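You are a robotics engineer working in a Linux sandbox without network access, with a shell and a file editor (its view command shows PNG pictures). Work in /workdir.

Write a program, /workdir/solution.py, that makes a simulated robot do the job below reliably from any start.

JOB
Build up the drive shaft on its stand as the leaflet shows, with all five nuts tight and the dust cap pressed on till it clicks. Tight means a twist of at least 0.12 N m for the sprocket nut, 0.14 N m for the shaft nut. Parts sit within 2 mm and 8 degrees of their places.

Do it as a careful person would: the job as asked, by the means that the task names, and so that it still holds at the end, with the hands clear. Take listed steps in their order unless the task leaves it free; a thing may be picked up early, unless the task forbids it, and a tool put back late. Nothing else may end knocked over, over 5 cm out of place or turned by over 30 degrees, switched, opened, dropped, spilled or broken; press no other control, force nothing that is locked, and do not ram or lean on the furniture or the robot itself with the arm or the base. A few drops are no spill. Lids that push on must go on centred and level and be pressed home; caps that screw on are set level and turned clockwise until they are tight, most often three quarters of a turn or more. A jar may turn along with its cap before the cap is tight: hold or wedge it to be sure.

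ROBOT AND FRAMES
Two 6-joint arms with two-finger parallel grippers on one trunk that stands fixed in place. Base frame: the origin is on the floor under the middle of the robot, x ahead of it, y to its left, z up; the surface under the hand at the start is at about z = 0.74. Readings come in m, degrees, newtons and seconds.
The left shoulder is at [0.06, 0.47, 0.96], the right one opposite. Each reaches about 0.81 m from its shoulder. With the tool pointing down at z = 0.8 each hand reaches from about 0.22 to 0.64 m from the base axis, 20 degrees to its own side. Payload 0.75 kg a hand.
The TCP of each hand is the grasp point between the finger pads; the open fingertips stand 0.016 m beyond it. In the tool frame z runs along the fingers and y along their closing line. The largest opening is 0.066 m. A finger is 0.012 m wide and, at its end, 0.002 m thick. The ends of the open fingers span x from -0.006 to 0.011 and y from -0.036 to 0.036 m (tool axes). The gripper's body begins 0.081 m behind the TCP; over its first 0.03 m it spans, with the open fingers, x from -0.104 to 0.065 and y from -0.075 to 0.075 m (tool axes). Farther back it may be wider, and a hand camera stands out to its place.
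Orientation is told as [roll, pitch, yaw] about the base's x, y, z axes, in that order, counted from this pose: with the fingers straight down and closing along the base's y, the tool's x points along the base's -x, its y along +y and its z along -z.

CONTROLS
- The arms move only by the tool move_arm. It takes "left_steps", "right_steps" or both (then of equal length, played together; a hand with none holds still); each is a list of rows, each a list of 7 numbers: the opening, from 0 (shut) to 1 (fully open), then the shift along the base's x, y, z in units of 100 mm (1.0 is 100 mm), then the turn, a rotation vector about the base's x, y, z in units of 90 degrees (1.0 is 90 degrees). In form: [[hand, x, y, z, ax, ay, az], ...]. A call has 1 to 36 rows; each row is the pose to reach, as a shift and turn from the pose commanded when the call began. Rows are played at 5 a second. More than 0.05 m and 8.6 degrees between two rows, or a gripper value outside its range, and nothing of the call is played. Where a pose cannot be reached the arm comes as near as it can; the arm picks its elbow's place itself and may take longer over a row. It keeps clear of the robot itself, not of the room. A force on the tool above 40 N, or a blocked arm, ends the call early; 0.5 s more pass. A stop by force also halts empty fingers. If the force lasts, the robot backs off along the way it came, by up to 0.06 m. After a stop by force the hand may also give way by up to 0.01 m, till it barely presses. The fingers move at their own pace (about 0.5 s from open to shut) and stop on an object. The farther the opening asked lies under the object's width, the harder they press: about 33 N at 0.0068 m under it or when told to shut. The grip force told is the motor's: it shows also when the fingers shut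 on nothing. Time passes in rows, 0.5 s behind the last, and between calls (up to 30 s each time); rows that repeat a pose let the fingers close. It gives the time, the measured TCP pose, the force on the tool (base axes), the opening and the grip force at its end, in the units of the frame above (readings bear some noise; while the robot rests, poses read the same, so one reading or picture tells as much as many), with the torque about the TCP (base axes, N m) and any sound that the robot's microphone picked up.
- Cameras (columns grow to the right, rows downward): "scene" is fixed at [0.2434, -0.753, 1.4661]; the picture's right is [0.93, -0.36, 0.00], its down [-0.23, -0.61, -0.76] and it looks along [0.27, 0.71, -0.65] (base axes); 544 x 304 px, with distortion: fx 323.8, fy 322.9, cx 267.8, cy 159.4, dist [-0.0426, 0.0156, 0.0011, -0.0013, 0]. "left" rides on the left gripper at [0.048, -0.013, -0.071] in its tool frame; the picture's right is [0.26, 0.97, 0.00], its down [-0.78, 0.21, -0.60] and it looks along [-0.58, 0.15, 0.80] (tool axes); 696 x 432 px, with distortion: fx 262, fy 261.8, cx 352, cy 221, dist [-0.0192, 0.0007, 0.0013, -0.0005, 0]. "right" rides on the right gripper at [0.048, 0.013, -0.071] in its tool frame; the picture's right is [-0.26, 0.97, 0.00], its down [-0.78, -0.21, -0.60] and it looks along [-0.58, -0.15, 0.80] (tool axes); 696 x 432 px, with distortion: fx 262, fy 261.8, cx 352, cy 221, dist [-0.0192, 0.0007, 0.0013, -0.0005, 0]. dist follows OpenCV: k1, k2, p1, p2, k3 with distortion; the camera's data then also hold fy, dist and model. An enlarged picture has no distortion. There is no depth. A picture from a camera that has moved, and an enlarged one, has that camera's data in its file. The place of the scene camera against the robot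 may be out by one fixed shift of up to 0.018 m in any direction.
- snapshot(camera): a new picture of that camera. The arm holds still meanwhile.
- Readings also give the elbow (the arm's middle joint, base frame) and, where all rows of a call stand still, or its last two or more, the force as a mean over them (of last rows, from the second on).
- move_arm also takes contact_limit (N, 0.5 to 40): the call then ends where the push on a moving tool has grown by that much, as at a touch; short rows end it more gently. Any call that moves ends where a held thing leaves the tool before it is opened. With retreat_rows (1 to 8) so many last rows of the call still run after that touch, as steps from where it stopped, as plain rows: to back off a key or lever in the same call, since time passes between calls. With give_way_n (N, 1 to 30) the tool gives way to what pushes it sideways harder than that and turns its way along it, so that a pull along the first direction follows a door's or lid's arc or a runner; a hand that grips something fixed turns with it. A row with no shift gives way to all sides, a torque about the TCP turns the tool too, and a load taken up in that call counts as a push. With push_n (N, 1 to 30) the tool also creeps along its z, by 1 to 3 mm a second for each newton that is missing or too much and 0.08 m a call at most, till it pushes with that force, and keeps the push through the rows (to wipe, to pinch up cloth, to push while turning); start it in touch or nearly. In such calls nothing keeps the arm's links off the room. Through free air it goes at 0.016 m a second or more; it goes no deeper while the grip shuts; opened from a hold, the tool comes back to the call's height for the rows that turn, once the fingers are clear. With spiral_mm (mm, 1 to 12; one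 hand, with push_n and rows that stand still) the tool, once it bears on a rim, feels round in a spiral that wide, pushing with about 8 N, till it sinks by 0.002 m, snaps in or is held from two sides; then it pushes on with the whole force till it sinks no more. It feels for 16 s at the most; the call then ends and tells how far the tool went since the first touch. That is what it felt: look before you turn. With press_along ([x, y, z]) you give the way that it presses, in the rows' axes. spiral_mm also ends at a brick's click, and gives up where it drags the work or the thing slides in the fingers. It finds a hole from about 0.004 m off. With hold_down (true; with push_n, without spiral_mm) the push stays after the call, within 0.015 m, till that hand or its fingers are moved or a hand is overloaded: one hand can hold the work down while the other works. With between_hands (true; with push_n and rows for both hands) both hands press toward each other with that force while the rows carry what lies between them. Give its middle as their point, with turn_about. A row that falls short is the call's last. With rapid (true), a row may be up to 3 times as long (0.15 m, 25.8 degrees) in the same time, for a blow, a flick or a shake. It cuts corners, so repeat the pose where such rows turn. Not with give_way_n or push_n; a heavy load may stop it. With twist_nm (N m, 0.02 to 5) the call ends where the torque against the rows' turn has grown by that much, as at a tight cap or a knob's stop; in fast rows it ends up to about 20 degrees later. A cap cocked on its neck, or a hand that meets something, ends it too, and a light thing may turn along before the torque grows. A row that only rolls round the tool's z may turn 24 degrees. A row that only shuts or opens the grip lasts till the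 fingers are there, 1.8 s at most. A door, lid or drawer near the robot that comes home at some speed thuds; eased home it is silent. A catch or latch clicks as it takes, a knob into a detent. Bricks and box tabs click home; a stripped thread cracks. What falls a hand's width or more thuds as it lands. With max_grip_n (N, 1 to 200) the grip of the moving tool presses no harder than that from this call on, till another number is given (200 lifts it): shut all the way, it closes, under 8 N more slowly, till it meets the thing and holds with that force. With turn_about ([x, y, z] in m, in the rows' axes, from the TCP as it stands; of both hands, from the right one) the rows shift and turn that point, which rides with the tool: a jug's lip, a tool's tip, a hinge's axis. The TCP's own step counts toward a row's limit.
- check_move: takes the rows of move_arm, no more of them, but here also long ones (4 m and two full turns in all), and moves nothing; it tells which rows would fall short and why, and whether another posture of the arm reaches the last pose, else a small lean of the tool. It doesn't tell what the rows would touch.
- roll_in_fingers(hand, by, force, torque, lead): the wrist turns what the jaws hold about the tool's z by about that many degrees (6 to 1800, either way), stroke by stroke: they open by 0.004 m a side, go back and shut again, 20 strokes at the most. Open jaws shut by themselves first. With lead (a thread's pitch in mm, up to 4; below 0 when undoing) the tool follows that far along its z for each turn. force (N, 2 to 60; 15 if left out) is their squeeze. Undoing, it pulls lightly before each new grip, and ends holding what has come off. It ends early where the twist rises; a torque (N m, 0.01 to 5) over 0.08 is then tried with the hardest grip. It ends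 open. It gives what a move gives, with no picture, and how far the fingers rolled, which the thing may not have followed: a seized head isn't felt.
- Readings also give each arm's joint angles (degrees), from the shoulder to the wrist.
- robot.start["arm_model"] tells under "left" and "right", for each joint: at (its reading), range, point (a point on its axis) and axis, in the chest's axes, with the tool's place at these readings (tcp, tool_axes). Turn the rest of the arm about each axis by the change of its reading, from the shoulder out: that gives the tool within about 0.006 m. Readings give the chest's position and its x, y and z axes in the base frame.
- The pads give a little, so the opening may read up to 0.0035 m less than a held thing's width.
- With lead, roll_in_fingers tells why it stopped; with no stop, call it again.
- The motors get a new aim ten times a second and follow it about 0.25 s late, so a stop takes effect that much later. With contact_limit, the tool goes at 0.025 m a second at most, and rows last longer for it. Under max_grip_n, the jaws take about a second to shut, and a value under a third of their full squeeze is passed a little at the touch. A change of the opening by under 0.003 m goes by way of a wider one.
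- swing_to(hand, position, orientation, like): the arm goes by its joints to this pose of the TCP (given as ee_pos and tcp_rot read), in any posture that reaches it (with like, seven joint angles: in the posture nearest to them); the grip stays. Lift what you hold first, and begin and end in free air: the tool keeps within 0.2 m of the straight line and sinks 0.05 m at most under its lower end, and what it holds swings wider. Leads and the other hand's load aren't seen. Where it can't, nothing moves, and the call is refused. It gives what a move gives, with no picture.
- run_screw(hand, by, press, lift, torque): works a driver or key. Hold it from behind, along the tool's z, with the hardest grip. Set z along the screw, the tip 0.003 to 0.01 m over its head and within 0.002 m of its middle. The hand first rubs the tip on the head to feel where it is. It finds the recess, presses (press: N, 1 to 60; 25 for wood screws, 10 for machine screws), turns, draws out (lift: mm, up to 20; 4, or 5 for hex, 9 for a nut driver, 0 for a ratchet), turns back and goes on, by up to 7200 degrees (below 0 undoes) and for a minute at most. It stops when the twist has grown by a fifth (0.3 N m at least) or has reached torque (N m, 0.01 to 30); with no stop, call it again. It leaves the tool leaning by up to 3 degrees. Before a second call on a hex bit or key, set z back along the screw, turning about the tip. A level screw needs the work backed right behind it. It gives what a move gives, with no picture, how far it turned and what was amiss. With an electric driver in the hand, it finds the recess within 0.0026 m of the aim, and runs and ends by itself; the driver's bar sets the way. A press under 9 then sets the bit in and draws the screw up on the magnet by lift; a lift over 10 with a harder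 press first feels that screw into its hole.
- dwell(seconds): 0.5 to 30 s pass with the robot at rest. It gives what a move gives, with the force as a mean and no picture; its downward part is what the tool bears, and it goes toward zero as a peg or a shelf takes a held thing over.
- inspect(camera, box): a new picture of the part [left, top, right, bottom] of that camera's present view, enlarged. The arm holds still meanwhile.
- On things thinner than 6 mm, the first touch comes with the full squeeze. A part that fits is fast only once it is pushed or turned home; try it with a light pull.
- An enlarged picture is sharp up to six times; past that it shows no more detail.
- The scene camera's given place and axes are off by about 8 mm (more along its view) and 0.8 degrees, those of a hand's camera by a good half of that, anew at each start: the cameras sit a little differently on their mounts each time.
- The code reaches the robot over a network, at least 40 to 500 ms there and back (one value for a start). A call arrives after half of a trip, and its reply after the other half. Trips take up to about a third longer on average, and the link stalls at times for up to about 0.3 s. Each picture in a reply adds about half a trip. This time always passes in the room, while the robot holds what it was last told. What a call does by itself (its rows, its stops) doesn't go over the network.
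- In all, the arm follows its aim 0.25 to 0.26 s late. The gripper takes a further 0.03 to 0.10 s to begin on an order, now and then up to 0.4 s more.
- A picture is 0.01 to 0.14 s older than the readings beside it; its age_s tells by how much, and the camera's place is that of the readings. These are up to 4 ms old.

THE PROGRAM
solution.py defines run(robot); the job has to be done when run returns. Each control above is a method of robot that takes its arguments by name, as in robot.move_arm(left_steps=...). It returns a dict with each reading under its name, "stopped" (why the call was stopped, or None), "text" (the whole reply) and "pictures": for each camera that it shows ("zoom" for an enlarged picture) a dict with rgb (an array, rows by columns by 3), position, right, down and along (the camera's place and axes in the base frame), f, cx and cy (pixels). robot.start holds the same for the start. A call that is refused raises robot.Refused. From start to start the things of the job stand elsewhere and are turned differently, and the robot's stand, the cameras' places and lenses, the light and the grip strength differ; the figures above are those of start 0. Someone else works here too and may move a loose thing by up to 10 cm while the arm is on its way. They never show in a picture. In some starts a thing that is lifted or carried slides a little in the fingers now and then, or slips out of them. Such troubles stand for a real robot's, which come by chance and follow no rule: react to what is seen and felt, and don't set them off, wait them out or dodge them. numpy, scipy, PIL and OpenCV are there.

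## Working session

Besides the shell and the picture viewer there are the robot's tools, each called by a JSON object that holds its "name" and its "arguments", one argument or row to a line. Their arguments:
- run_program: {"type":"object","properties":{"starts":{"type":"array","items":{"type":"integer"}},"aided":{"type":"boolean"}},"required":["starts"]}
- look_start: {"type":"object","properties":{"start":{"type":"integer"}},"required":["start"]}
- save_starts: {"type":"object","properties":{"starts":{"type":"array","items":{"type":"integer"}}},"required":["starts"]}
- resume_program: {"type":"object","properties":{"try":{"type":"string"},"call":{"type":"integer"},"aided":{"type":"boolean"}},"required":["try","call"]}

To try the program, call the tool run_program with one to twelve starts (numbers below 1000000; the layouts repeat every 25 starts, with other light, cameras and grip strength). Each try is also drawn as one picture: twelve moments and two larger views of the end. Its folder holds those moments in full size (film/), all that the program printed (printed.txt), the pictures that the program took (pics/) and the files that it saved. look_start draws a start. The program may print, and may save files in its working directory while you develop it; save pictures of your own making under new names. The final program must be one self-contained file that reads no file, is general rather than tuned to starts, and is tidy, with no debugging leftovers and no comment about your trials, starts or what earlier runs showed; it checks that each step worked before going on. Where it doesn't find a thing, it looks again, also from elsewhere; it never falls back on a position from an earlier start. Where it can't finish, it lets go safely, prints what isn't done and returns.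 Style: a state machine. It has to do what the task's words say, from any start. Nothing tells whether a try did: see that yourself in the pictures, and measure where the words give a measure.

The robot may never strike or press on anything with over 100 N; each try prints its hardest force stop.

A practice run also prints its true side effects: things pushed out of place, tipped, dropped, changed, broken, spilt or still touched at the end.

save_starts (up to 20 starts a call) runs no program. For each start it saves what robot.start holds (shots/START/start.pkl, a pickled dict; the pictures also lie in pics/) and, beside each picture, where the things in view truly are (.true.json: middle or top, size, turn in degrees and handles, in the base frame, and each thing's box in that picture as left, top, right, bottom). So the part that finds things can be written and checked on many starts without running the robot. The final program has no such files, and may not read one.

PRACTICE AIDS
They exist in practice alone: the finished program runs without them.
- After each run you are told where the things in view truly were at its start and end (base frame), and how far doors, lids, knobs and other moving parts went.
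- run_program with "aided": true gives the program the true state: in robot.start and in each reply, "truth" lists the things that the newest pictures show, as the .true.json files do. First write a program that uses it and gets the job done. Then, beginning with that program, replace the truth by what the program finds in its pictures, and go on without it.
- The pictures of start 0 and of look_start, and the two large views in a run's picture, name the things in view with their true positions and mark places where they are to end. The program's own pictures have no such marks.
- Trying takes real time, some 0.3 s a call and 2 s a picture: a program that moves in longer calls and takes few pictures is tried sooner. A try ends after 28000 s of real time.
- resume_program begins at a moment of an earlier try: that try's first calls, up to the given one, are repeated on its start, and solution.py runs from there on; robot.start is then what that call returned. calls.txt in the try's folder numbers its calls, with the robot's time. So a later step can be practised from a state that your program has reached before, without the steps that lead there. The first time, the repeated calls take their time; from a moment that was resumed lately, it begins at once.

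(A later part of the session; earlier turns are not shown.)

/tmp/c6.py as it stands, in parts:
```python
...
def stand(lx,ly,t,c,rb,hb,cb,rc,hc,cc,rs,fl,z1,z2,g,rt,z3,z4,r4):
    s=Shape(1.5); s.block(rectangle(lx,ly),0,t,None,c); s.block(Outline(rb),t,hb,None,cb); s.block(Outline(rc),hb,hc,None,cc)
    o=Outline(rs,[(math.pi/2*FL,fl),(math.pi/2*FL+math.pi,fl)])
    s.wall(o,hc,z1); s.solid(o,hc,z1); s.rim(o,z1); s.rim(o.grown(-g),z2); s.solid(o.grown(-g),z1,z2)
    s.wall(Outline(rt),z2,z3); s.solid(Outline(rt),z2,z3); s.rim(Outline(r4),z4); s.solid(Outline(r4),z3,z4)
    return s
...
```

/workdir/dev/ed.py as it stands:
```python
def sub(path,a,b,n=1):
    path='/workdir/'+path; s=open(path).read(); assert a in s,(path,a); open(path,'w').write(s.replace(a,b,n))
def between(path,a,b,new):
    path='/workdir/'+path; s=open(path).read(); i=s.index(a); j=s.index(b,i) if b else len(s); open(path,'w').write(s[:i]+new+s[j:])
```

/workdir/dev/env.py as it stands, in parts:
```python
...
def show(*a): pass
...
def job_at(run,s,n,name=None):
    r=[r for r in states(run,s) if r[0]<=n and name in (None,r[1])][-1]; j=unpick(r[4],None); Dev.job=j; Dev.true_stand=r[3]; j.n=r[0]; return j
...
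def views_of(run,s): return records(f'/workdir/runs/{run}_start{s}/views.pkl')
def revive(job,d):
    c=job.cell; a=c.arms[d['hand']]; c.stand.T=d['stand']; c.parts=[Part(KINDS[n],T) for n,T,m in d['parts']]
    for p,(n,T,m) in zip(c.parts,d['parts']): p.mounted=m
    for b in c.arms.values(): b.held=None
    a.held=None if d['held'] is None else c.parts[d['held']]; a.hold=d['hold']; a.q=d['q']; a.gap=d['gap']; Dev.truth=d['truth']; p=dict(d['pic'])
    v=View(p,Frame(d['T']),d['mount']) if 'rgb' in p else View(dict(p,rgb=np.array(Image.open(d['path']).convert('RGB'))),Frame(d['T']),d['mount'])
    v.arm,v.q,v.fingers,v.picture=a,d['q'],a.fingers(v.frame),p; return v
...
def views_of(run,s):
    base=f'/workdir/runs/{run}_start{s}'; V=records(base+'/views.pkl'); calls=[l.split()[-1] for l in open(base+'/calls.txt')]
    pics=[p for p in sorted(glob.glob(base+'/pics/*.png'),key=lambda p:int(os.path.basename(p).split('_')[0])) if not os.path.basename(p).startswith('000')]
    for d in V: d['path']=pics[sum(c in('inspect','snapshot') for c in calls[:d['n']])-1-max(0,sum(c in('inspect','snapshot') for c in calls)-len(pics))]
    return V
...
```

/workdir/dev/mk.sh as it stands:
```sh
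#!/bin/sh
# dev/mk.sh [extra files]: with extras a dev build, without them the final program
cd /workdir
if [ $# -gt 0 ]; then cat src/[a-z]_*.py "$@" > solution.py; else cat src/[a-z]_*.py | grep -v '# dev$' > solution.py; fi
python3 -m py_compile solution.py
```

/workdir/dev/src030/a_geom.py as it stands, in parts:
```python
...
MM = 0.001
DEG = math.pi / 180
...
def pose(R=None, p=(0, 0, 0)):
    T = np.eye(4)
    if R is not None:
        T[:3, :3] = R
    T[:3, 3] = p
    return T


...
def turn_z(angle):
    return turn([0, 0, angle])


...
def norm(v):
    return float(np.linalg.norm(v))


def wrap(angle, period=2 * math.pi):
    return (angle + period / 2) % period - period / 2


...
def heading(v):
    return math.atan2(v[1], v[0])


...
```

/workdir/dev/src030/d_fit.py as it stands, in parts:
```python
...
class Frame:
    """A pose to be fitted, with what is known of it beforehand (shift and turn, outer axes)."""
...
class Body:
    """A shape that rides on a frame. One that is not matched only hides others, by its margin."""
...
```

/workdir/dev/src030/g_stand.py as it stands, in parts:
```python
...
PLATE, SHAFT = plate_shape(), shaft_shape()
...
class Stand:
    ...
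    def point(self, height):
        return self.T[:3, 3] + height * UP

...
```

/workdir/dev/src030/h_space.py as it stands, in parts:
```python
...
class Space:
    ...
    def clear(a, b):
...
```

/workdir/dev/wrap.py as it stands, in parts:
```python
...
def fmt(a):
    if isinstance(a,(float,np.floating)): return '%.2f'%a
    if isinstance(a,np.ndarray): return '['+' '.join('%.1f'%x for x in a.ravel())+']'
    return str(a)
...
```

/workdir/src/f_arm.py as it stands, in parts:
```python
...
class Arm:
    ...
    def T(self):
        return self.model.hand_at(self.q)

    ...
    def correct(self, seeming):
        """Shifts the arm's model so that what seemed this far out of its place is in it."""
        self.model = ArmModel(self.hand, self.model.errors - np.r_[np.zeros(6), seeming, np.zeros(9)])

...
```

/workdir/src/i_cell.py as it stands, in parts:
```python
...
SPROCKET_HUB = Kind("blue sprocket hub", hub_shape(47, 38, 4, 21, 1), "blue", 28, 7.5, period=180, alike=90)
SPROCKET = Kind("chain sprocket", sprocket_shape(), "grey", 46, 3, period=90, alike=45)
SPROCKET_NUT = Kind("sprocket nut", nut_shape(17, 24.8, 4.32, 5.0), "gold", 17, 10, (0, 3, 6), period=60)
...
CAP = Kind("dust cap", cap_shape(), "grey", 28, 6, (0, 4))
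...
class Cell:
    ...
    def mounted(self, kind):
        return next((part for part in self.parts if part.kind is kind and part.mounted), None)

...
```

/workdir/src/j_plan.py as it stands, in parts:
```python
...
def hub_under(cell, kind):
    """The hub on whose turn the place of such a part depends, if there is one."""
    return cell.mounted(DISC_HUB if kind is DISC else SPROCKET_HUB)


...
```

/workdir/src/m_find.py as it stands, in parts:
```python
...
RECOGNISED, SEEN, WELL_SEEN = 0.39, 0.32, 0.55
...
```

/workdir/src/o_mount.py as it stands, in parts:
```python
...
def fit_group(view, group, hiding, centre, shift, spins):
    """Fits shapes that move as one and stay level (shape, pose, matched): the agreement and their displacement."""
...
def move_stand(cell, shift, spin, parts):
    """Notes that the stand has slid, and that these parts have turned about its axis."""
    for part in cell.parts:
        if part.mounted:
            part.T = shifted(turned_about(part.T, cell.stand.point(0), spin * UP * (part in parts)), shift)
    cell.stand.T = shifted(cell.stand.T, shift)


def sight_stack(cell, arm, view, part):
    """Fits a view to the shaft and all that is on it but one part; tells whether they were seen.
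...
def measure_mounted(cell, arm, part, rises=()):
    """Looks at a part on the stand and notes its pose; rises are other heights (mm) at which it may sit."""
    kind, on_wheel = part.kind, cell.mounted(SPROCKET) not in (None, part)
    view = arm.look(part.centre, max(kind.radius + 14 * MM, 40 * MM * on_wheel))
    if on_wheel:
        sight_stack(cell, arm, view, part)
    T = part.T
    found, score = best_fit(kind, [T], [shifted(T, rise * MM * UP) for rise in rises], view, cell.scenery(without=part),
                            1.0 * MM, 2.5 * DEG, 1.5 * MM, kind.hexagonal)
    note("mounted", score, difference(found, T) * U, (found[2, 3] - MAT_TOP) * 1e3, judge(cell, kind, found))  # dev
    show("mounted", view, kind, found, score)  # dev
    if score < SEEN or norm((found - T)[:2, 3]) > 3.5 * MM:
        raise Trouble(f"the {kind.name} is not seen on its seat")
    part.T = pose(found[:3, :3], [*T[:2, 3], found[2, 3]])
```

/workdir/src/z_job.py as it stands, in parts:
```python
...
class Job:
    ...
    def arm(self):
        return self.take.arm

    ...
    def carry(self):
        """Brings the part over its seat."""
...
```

```bash
cd /workdir && cat > dev/t18.py <<'EOF'
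exec(open('/workdir/dev/env.py').read())
R={}
def note(*a):
    if a[0]=='stack': R.setdefault('n',[]).append(a[1:])
for s in map(int,sys.argv[1:]):
    V=[d for d in views_of('030',s) if d['tag']=='wheel']
    for d in V[::3][:12]:
        j=job_at('030',s,d['n']); v=revive(j,d); c=j.cell; a=v.arm; R.clear()
        part=a.held or min((p for p in c.parts if p.mounted and p.kind.hexagonal or p.kind is CAP and p.mounted),key=lambda p:norm(p.centre-a.T[:3,3]),default=None)
        if part is None: continue
        hub=c.mounted(SPROCKET_HUB); spr=c.mounted(SPROCKET)
        hub.T = hub.T @ pose(turn_z(wrap(heading(spr.T[:, 0]) - heading(hub.T[:, 0]), spr.kind.period)))
        t0=time.process_time(); ok=sight_stack(c,a,v,part); dt=time.process_time()-t0
        th=[t for t in d['truth'] if t['name']==SPROCKET_HUB.name]; ts=[t for t in d['truth'] if t['name']==SPROCKET.name]
        # hub only
        group=[(p.kind.shape,p.T,p is hub) for p in c.parts if p.mounted and p is not part]+[(SHAFT,c.stand.T,False)]
        hiding=[Body(part.kind.shape, Frame(a.T @ a.hold if a.held else part.T), None, False, 1.5 * MM)]
        sc,mv=fit_group(v,group,hiding,hub.centre,0.5*MM,(0,))
        print(s,d['n'],part.kind.name[:10],'H' if a.held else '-',ok,'old %.2f'%d['score'],[fmt(x) for x in R['n'][-1]],'yaw %.1f'%(wrap(heading(hub.T[:,0]),math.pi/2)/DEG),'true',th and th[0]['yaw'],ts and ts[0]['yaw'],'hubonly %.2f %+.1f'%(sc,heading(mv[:,0])/DEG),fmt((carry(mv,hub.centre)-hub.centre)*1e3),'%.1fs'%dt)
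EOF
export OMP_NUM_THREADS=1; (python3 dev/t18.py 56 57 > /tmp/oa 2>&1 & python3 dev/t18.py 58 59 50 > /tmp/ob 2>&1; wait); cat /tmp/oa /tmp/ob | tr -d "'" | cut -c1-170
```

```text
56 350 sprocket n H True old 0.50 [0.48, [-0.5 -1.3 -0.0], 0.06] yaw 0.1 true 91.0 91.0 hubonly 0.50 +0.1 [0.1 0.0 0.2] 0.5s
56 379 sprocket n - True old 0.53 [0.48, [-0.0 1.0 -0.2], -5.55] yaw -3.8 true 87.0 87.0 hubonly 0.60 +0.5 [-0.1 -0.2 -0.1] 0.5s
56 430 sprocket n H True old 0.45 [0.40, [0.1 -0.6 -0.0], 0.27] yaw -2.6 true 88.0 88.0 hubonly 0.56 -0.2 [-0.1 -0.0 0.1] 0.9s
56 457 sprocket n - True old 0.52 [0.49, [0.1 0.6 -0.7], -1.83] yaw -2.5 true 88.0 88.0 hubonly 0.60 -0.1 [-0.1 0.2 0.1] 0.6s
56 501 sprocket n H True old 0.45 [0.42, [-0.1 -0.8 -0.1], 0.18] yaw -4.3 true 87.0 86.0 hubonly 0.52 +0.1 [-0.2 -0.1 0.2] 0.5s
56 524 sprocket n - True old 0.56 [0.48, [0.2 0.8 0.1], -1.26] yaw -4.9 true 86.0 86.0 hubonly 0.20 -0.0 [0.2 0.1 -0.2] 0.9s
56 569 sprocket n H True old 0.39 [0.34, [0.7 -1.0 -0.2], 0.40] yaw -4.2 true 87.0 86.0 hubonly 0.25 -0.4 [0.0 -0.1 -0.1] 0.9s
56 589 sprocket n - True old 0.50 [0.48, [-0.2 0.6 -0.3], 0.02] yaw -3.6 true 87.0 87.0 hubonly 0.41 +0.1 [-0.0 0.7 -0.2] 0.9s
56 648 sprocket n H True old 0.42 [0.42, [-0.2 0.3 -0.4], 0.05] yaw -3.6 true 87.0 87.0 hubonly 0.36 +0.1 [-0.0 0.4 -0.0] 1.0s
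56 679 sprocket n - True old 0.41 [0.39, [-0.4 0.6 -0.2], 2.12] yaw -2.6 true 88.0 87.0 hubonly 0.42 -0.3 [0.1 -0.0 0.0] 0.7s
56 693 sprocket n - True old 0.41 [0.37, [-0.1 0.8 -0.1], 0.17] yaw -0.6 true 90.0 90.0 hubonly 0.51 +0.3 [-0.2 0.1 0.3] 1.0s
56 738 shaft wash H True old 0.45 [0.42, [-0.3 0.5 -0.3], -0.46] yaw -5.1 true 86.0 86.0 hubonly 0.54 +1.0 [-0.1 0.1 0.2] 0.8s
57 351 sprocket n H True old 0.52 [0.50, [-0.0 0.2 0.2], 0.06] yaw 2.9 true -88.0 -88.0 hubonly 0.47 +1.2 [-0.3 -0.3 0.2] 0.3s
57 370 sprocket n - True old 0.42 [0.40, [0.8 0.5 0.5], -0.29] yaw 1.3 true -88.0 -88.0 hubonly 0.38 +1.0 [-0.1 -0.3 -0.2] 0.4s
57 382 sprocket n - True old 0.47 [0.44, [-2.6 2.5 0.1], -0.21] yaw 1.0 true -88.0 -88.0 hubonly 0.44 +1.2 [0.1 0.1 0.0] 0.4s
57 482 sprocket n - True old 0.54 [0.48, [-2.0 1.1 0.6], -0.18] yaw 0.7 true -90.0 -90.0 hubonly 0.54 -0.1 [-0.2 0.2 0.3] 0.4s
57 502 sprocket n - True old 0.12 [0.36, [-5.1 -3.9 -0.0], 1.99] yaw 2.4 true -82.0 -82.0 hubonly 0.54 +5.8 [0.2 0.3 0.4] 0.9s
57 512 sprocket n - True old 0.55 [0.48, [-0.7 0.6 0.4], -0.02] yaw 8.6 true -82.0 -82.0 hubonly 0.55 -0.4 [0.2 -0.0 0.2] 0.4s
57 526 sprocket n - True old 0.49 [0.44, [-0.2 -0.5 -0.1], 1.36] yaw 5.0 true -85.0 -85.0 hubonly 0.55 +0.8 [0.1 0.4 0.4] 0.5s
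57 623 sprocket n H True old 0.49 [0.47, [-1.1 -0.6 0.2], 0.23] yaw 0.3 true -90.0 -90.0 hubonly 0.55 +0.5 [0.2 0.3 -0.1] 0.7s
57 648 sprocket n - True old 0.46 [0.43, [0.1 -0.7 -0.1], 0.26] yaw 0.2 true -90.0 -90.0 hubonly 0.52 +0.2 [0.1 0.1 0.1] 0.6s
57 688 sprocket n H True old 0.33 [0.32, [-0.4 0.0 -0.2], -0.04] yaw 1.3 true -89.0 -89.0 hubonly 0.39 +0.3 [0.2 -0.0 -0.1] 1.2s
57 709 sprocket n - True old 0.50 [0.44, [-0.3 0.0 0.4], 4.84] yaw 5.0 true -85.0 -86.0 hubonly 0.27 +0.5 [-0.1 0.1 -0.2] 0.9s
57 720 sprocket n - True old 0.41 [0.39, [-0.3 -0.1 -0.7], 0.11] yaw 5.3 true -85.0 -85.0 hubonly 0.46 +0.5 [-0.3 0.3 0.3] 0.7s
58 389 sprocket n H True old 0.53 [0.49, [-1.0 1.0 -0.1], 0.33] yaw 0.1 true -90.0 -180.0 hubonly 0.60 -0.3 [0.4 -0.1 0.1] 0.5s
58 418 sprocket n H True old 0.52 [0.49, [-1.2 1.0 -0.1], -0.04] yaw -0.4 true -90.0 180.0 hubonly 0.56 -0.1 [0.8 -0.4 0.1] 0.4s
58 430 sprocket n H True old 0.53 [0.49, [-1.4 1.1 -0.2], 0.06] yaw -0.4 true -90.0 180.0 hubonly 0.59 -0.1 [0.6 -0.3 0.3] 0.4s
58 442 sprocket n H True old 0.52 [0.48, [-1.3 1.1 -0.1], -0.06] yaw -0.4 true -90.0 180.0 hubonly 0.59 -0.1 [0.8 -0.3 0.1] 0.4s
58 454 sprocket n H True old 0.52 [0.48, [-1.3 1.3 -0.3], -0.01] yaw -0.4 true -90.0 180.0 hubonly 0.57 -0.1 [0.7 -0.3 0.2] 0.4s
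58 466 sprocket n H True old 0.50 [0.47, [-0.7 0.7 -0.2], 0.32] yaw -0.1 true -90.0 180.0 hubonly 0.61 -0.4 [0.2 0.0 0.1] 0.5s
58 492 sprocket n - False old 0.07 [0.09, [2.5 -7.2 0.1], -2.55] yaw 3.4 true -41.0 -131.0 hubonly 0.06 -0.1 [-0.2 0.2 -0.3] 1.0s
59 330 sprocket n H True old 0.50 [0.49, [-0.1 0.6 -0.3], -0.28] yaw 0.6 true -89.0 1.0 hubonly 0.58 +0.3 [-0.3 0.3 0.3] 0.5s
59 358 sprocket n - True old 0.50 [0.47, [-0.0 1.5 -0.1], -4.77] yaw -1.3 true -91.0 -1.0 hubonly 0.58 +1.1 [-0.1 -0.1 -0.1] 0.5s
59 406 sprocket n H True old 0.51 [0.49, [-0.7 -0.3 -0.1], 0.62] yaw -3.7 true -94.0 -4.0 hubonly 0.40 +0.2 [0.7 -0.1 -0.3] 0.8s
59 424 sprocket n - True old 0.53 [0.51, [-0.4 0.0 0.3], -0.02] yaw -1.8 true -91.0 -2.0 hubonly 0.48 +0.7 [0.1 0.1 -0.1] 0.6s
59 519 sprocket n - True old 0.53 [0.49, [-0.2 0.1 -0.2], -2.26] yaw -4.2 true -94.0 -4.0 hubonly 0.55 +0.7 [-0.2 0.1 0.1] 0.9s
59 541 sprocket n - True old 0.52 [0.47, [0.8 0.7 -0.7], 0.70] yaw -3.4 true -93.0 -4.0 hubonly 0.57 +0.3 [-0.1 0.2 0.2] 0.6s
59 672 sprocket n H True old 0.48 [0.44, [-0.0 -0.6 -0.2], 6.23] yaw -4.4 true -94.0 -4.0 hubonly 0.48 +0.7 [-0.2 0.1 0.3] 0.4s
59 697 sprocket n - True old 0.41 [0.42, [0.7 0.8 -0.4], -0.22] yaw -4.3 true -93.0 -4.0 hubonly 0.13 +0.0 [-0.1 -0.0 -0.2] 0.6s
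59 737 sprocket n - True old 0.41 [0.39, [1.4 0.5 -0.4], 0.44] yaw -4.0 true -93.0 -4.0 hubonly 0.46 +1.0 [-0.4 0.2 0.3] 0.7s
50 448 sprocket n H True old 0.47 [0.59, [-0.6 0.9 -0.3], 0.10] yaw -2.8 true -93.0 -93.0 hubonly 0.59 +0.0 [0.0 -0.0 0.0] 0.4s
50 473 sprocket n - True old 0.54 [0.50, [0.0 1.2 -0.6], -1.56] yaw -2.8 true -93.0 -93.0 hubonly 0.61 +0.8 [0.0 0.0 0.1] 0.5s
50 528 sprocket n H True old 0.51 [0.50, [1.0 0.2 -0.8], 0.69] yaw -1.9 true -92.0 -93.0 hubonly 0.57 +0.5 [-0.4 0.0 0.1] 0.9s
50 555 sprocket n - True old 0.52 [0.57, [0.8 0.7 -0.5], 1.69] yaw 2.1 true -88.0 -89.0 hubonly 0.65 +0.2 [-0.2 0.1 0.1] 0.8s
50 575 sprocket n - True old 0.50 [0.49, [0.8 -0.1 -0.9], -0.00] yaw 4.1 true -86.0 -87.0 hubonly 0.64 +0.1 [-0.1 -0.2 -0.0] 0.6s
50 604 sprocket n - True old 0.53 [0.55, [-1.4 1.2 -0.5], 0.06] yaw -2.0 true -92.0 -93.0 hubonly 0.63 +0.4 [-0.4 0.0 0.0] 0.9s
50 692 sprocket n H True old 0.41 [0.44, [-1.0 -0.3 0.2], -0.66] yaw -2.6 true -93.0 -94.0 hubonly 0.46 +0.5 [-0.2 0.1 -0.1] 0.8s
50 732 sprocket n - True old 0.61 [0.58, [-1.3 -0.4 -0.3], 0.03] yaw -3.3 true -94.0 -94.0 hubonly 0.47 -0.1 [-0.1 0.0 0.1] 0.5s
```

```bash
cd /workdir && cat > /tmp/e3.py <<'EOF'
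import sys; sys.path.insert(0,'/workdir/dev')
from ed import *
between('src/o_mount.py','    stack, hub = [each','def sight_seat','''    def fitted(matched, start, doubt, spins):
        group = [(SHAFT, start @ cell.stand.T, not hub)] \\
            + [(each.kind.shape, start @ each.T, each in matched) for each in stack if each is not part]
        mark, further = fit_group(view, group, hiding, centre, doubt, spins)
        note("stack", mark, (carry(further, centre) - centre) * 1e3, heading(further[:, 0]) / DEG)  # dev
        return mark, further @ start

    stack, hub = [each for each in cell.parts if each.mounted], hub_under(cell, part.kind)
    sprocket, centre = cell.mounted(SPROCKET), hub.centre if hub else cell.stand.point(0.16)
    marks = [hub, sprocket] if hub else [each for each in stack if not each.kind.period]
    hiding = [Body(part.kind.shape, Frame(arm.T @ arm.hold if arm.held else part.T), None, False, 1.5 * MM)]
    for doubt in (1.5 * MM, 5 * MM):
        score, moved = fitted(marks, np.eye(4), doubt, (0, -5, 5) if hub else (0,))
        show("stack", view, hub.kind if hub else part.kind, moved @ hub.T if hub else hiding[0].T, score + 0.1)  # dev
        if score > SEEN and abs(moved[2, 3]) < 3.5 * MM:
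            break
    else:
        return False
    if sprocket:
        score, finer = fitted([hub], moved, 0.5 * MM, (0,))
        moved = finer if score > RECOGNISED else moved
    shift = carry(moved, centre) - centre
    slid = shift * [1, 1, 0] * (norm(shift[:2]) > 3 * MM)
    move_stand(cell, slid, heading(moved[:, 0]),
               [each for each in stack if each is hub or each.kind in (SPROCKET, SPROCKET_NUT)])
    arm.correct(shift - slid)
    view.frame.T = arm.T
    return True


''')
EOF
python3 /tmp/e3.py; cat > dev/t19.py <<'EOF'
exec(open('/workdir/dev/env.py').read())
R=[]
def note(*a):
    if a[0] in('stack','mounted'): R.append(' '.join(fmt(x) for x in a[1:]))
for s in map(int,sys.argv[2:]):
    V=[d for d in views_of('030',s) if d['tag']==sys.argv[1]]
    if sys.argv[1]=='mounted': V=[d for d in V if 'nut' in d['kind'] or 'cap' in d['kind'] or 'washer' in d['kind']][::3]
    for d in V[:14]:
        if sys.argv[1]=='mounted': d0=[e for e in views_of('030',s) if e['n']==d['n']][0]
        else: d0=d
        j=job_at('030',s,d['n']); v=revive(j,d0); c=j.cell; a=v.arm; R.clear()
        if sys.argv[1]=='peek':
            if a.held.kind.wide: continue
            ok=sight_stack(c,a,v,a.held)
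        else:
            part=min((p for p in c.parts if p.mounted and p.kind.name==d['kind']),key=lambda p:norm(p.T[:3,3]-d['found'][:3,3])); a.look=lambda *x:v
            try: measure_mounted(c,a,part,(-2,2,-4,4)); ok=True
            except Trouble: ok=False
        print(s,d['n'],d['kind'][:10],ok,'old %.2f'%d['score'],' | '.join(R))
EOF
export OMP_NUM_THREADS=1; (python3 dev/t19.py peek 50 55 > /tmp/oa 2>&1 & python3 dev/t19.py mounted 56 57 > /tmp/ob 2>&1; wait); cat /tmp/oa /tmp/ob | tr -d "'" | cut -c1-190
```

```text
50 76 ball beari True old 1.00 0.50 [-0.0 1.1 -0.3] 1.47
50 88 ball beari True old 1.00 0.49 [0.2 1.1 -0.1] -1.18
50 114 short spac True old 1.00 0.56 [-0.2 1.3 0.4] -1.16
50 129 short spac True old 1.00 0.54 [-0.1 1.3 0.6] -1.11
50 140 short spac True old 1.00 0.53 [0.1 1.2 0.4] -1.13
50 204 clamp plat True old 1.00 0.52 [-0.2 0.9 0.1] -4.56
50 215 clamp plat True old 1.00 0.52 [-0.2 1.3 0.3] -2.47
50 238 long space True old 1.00 0.53 [-0.2 1.5 0.6] -0.14
50 251 long space True old 1.00 0.51 [-0.1 1.0 0.5] -0.21
50 261 long space True old 1.00 0.50 [-0.1 1.1 0.2] -0.49
50 288 ball beari True old 1.00 0.57 [-0.4 0.9 0.6] -0.49
50 310 short spac True old 1.00 0.53 [-0.4 0.7 0.0] 0.43
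55 75 ball beari True old 1.00 0.44 [0.7 0.8 0.6] -3.14
55 104 short spac True old 1.00 0.45 [-0.1 1.0 0.5] -1.24
55 121 short spac True old 1.00 0.44 [-0.5 1.8 0.6] -1.02
55 135 short spac True old 1.00 0.43 [-0.7 1.5 0.8] -0.93
55 148 short spac True old 1.00 0.44 [-0.4 1.7 0.6] -0.79
55 161 short spac True old 1.00 0.47 [-0.7 1.5 1.1] 0.21
55 174 short spac True old 1.00 0.47 [-1.1 1.6 1.2] 0.59
55 187 short spac True old 1.00 0.43 [-0.7 1.4 0.5] 0.37
55 210 short spac True old 1.00 0.47 [-0.1 1.5 0.8] -0.87
55 224 short spac True old 1.00 0.43 [-0.3 1.4 0.9] -1.06
55 234 short spac True old 1.00 0.47 [-0.6 1.2 1.0] 0.03
55 245 short spac True old 1.00 0.43 [-0.5 0.8 0.4] 0.35
55 261 short spac True old 1.00 0.42 [1.3 -0.1 -0.1] -4.43
56 361 sprocket n True old 0.59 0.54 [-0.5 -0.7 0.2] 0.76 | 0.59 [0.2 0.1 -0.0] 1.16 | 0.59 [0.8 0.2 -0.6 -0.1 -0.1 19.7] 148.88 err[0.8 -0.8 -0.7] tilt 0/0 yaw+29
56 388 sprocket n True old 0.56 0.55 [-0.1 1.0 -0.3] 0.51 | 0.60 [-0.0 -0.0 0.1] 1.81 | 0.57 [0.2 -3.4 -0.2 -0.4 -0.4 -2.2] 142.71 err[0.3 -1.3 0.1] tilt 1/0 yaw+29
56 447 sprocket n True old 0.60 0.57 [0.1 -0.1 0.2] 3.43 | 0.43 [0.0 0.5 -0.3] 0.07 | 0.60 [0.1 0.1 -0.4 -0.6 1.3 -0.4] 149.78 err[-0.9 1.2 0.2] tilt 0/0 yaw+30
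56 487 sprocket n True old 0.65 0.48 [-0.2 -0.1 -0.2] -1.84 | 0.45 [0.0 0.5 0.0] 1.01 | 0.65 [-0.1 -0.1 -0.0 -0.6 -0.1 22.1] 142.18 err[-1.0 0.9 0.6] tilt 0/0 yaw+30
56 524 sprocket n True old 0.59 0.56 [0.4 0.2 -0.0] -0.93 | 0.26 [0.2 0.2 -0.5] 0.13 | 0.59 [-1.3 -0.0 -0.5 -0.4 -0.3 1.8] 145.77 err[-0.3 0.8 0.2] tilt 0/0 yaw+29
56 585 sprocket n False old 0.15 0.54 [1.0 -0.3 0.3] 0.18 | 0.52 [-0.1 0.5 -0.1] 0.98 | 0.17 [-0.8 -0.8 1.0 -5.8 3.0 -21.6] 150.52 err[34.8 -39.6 8.8] tilt 6/0 yaw+6
56 597 sprocket n False old 0.11 0.48 [-0.3 -0.5 -0.1] 0.03 | 0.35 [-0.1 1.0 -0.2] 0.89 | 0.13 [-1.2 0.2 -5.1 1.0 -0.1 -16.7] 144.38 err[33.8 -41.3 2.8] tilt 1/0 yaw+10
56 679 sprocket n True old 0.51 0.41 [-0.4 0.6 -0.2] 2.12 | 0.43 [0.1 0.0 0.0] 0.46 | 0.52 [-0.2 0.2 -1.0 -0.8 1.2 1.8] 145.57 err[0.6 -1.1 -0.0] tilt 0/0 yaw+29
56 693 sprocket n True old 0.65 0.41 [-0.0 0.8 -0.1] 0.17 | 0.51 [-0.2 0.1 0.3] 0.83 | 0.65 [2.0 0.0 -0.1 0.9 0.2 -1.3] 143.58 err[-0.4 -1.5 1.0] tilt 1/0 yaw+29
56 743 shaft wash True old 0.53 0.52 [-0.1 0.1 -0.0] 0.28 | 0.00 [0.0 0.0 0.0] 0.00 | 0.53 [-0.1 0.1 0.6 -0.1 0.7 0.0] 154.60 err[-0.1 -1.2 0.1] tilt 1/0
56 779 shaft nut True old 0.59 0.45 [-0.2 1.5 -0.4] 0.04 | 0.00 [0.0 0.0 0.0] 0.00 | 0.59 [-0.1 0.4 0.1 -0.2 -1.2 -0.5] 162.43 err[-0.1 -1.0 0.2] tilt 0/0 yaw+29
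56 833 dust cap True old 0.57 0.47 [-0.2 -0.4 -0.0] 0.47 | 0.00 [0.0 0.0 0.0] 0.00 | 0.57 [0.7 1.1 -0.0 -0.6 0.3 -0.0] 158.28 no-truth
57 370 sprocket n False old 0.16 0.42 [0.8 0.2 0.4] -0.27 | 0.38 [-0.1 0.1 -0.1] 0.74 | 0.14 [1.3 0.5 3.0 2.9 -0.5 -28.3] 152.48 err[-7.9 -15.4 14.9] tilt 3/90
57 382 sprocket n False old 0.05 0.47 [-2.0 1.5 -0.3] -0.01 | 0.45 [0.0 0.1 0.0] 2.21 | 0.06 [-0.5 -0.1 -1.7 0.4 0.1 1.4] 147.76 err[-7.7 -14.1 10.2] tilt 0/90
57 496 sprocket n True old 0.53 0.48 [-0.0 -0.1 0.1] 1.20 | 0.56 [0.1 0.1 0.2] 0.44 | 0.53 [0.7 -1.5 -0.8 0.7 0.8 25.9] 145.92 err[0.6 -0.5 -0.7] tilt 1/0 yaw-29
57 512 sprocket n True old 0.52 0.55 [-0.5 0.6 0.2] -0.02 | 0.55 [0.1 -0.0 0.3] -0.17 | 0.52 [0.6 1.0 -0.5 0.1 0.2 0.4] 145.62 err[1.3 -0.3 0.0] tilt 1/0 yaw-29
57 526 sprocket n True old 0.54 0.49 [-0.2 -0.5 -0.0] 1.38 | 0.55 [0.1 0.4 0.3] 1.02 | 0.54 [0.9 -2.8 -0.2 0.3 0.0 -25.1] 143.07 err[0.6 -0.6 -0.5] tilt 1/0 yaw-29
57 634 sprocket n True old 0.66 0.54 [-1.2 -0.1 0.5] -0.18 | 0.46 [0.2 0.2 -0.2] 1.01 | 0.66 [-0.1 0.1 0.4 0.0 -0.5 21.2] 149.90 err[-0.1 -0.6 0.3] tilt 1/0 yaw+30
57 654 sprocket n True old 0.52 0.48 [-0.4 -0.4 -0.4] 0.02 | 0.52 [0.1 -0.0 0.1] 0.31 | 0.51 [-0.3 -0.8 0.0 -0.1 0.5 -0.4] 142.98 err[-0.1 -1.1 0.4] tilt 0/0 yaw-30
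57 700 sprocket n True old 0.53 0.42 [-0.4 -0.6 -0.5] 0.05 | 0.49 [-0.2 0.2 0.2] 0.90 | 0.53 [0.6 0.1 0.1 -1.3 -0.2 -0.3] 150.18 err[0.4 1.1 0.6] tilt 0/0 yaw-30
57 717 sprocket n True old 0.37 0.42 [-0.4 -0.7 0.3] -0.07 | 0.40 [0.0 0.2 0.0] 0.98 | 0.51 [-2.6 0.3 0.9 -0.3 0.5 -0.8] 143.96 err[0.3 0.4 1.4] tilt 1/0 yaw-29
57 726 sprocket n True old 0.53 0.39 [-0.6 -0.0 0.1] 0.08 | 0.40 [0.0 0.1 -0.0] 0.93 | 0.54 [-2.7 -0.0 -0.5 -1.1 -1.1 -10.0] 143.46 err[-0.0 -0.0 0.9] tilt 1/0 yaw-29
```

```bash
cd /workdir && python3 - <<'EOF'
import sys; sys.path.insert(0,'/workdir/dev')
from ed import *
sub('src/o_mount.py','    part.T = pose(found[:3, :3], [*T[:2, 3], found[2, 3]])','    part.T = found if kind is SPROCKET_NUT else pose(found[:3, :3], [*T[:2, 3], found[2, 3]])')
EOF
export OMP_NUM_THREADS=1; (python3 dev/mock.py 27 > /tmp/o25 2>&1 &  python3 dev/mock.py 31 > /tmp/o30 2>&1; wait); cat /tmp/o25 /tmp/o30 | tail; grep -E "TROUBLE|CRASH|END" /tmp/mock27/log.txt /tmp/mock31/log.txt | head; grep -c "== preview" /tmp/mock27/log.txt; dev/mk.sh dev/wrap.py; cp -r src dev/src033
```

```text
The drive shaft is built up, its five nuts are tight and the dust cap has clicked home.
The drive shaft is built up, its five nuts are tight and the dust cap has clicked home.
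/tmp/mock27/log.txt:683 1377s END real 49 cpu 49
/tmp/mock31/log.txt:687 1400s END real 52 cpu 52
4
```

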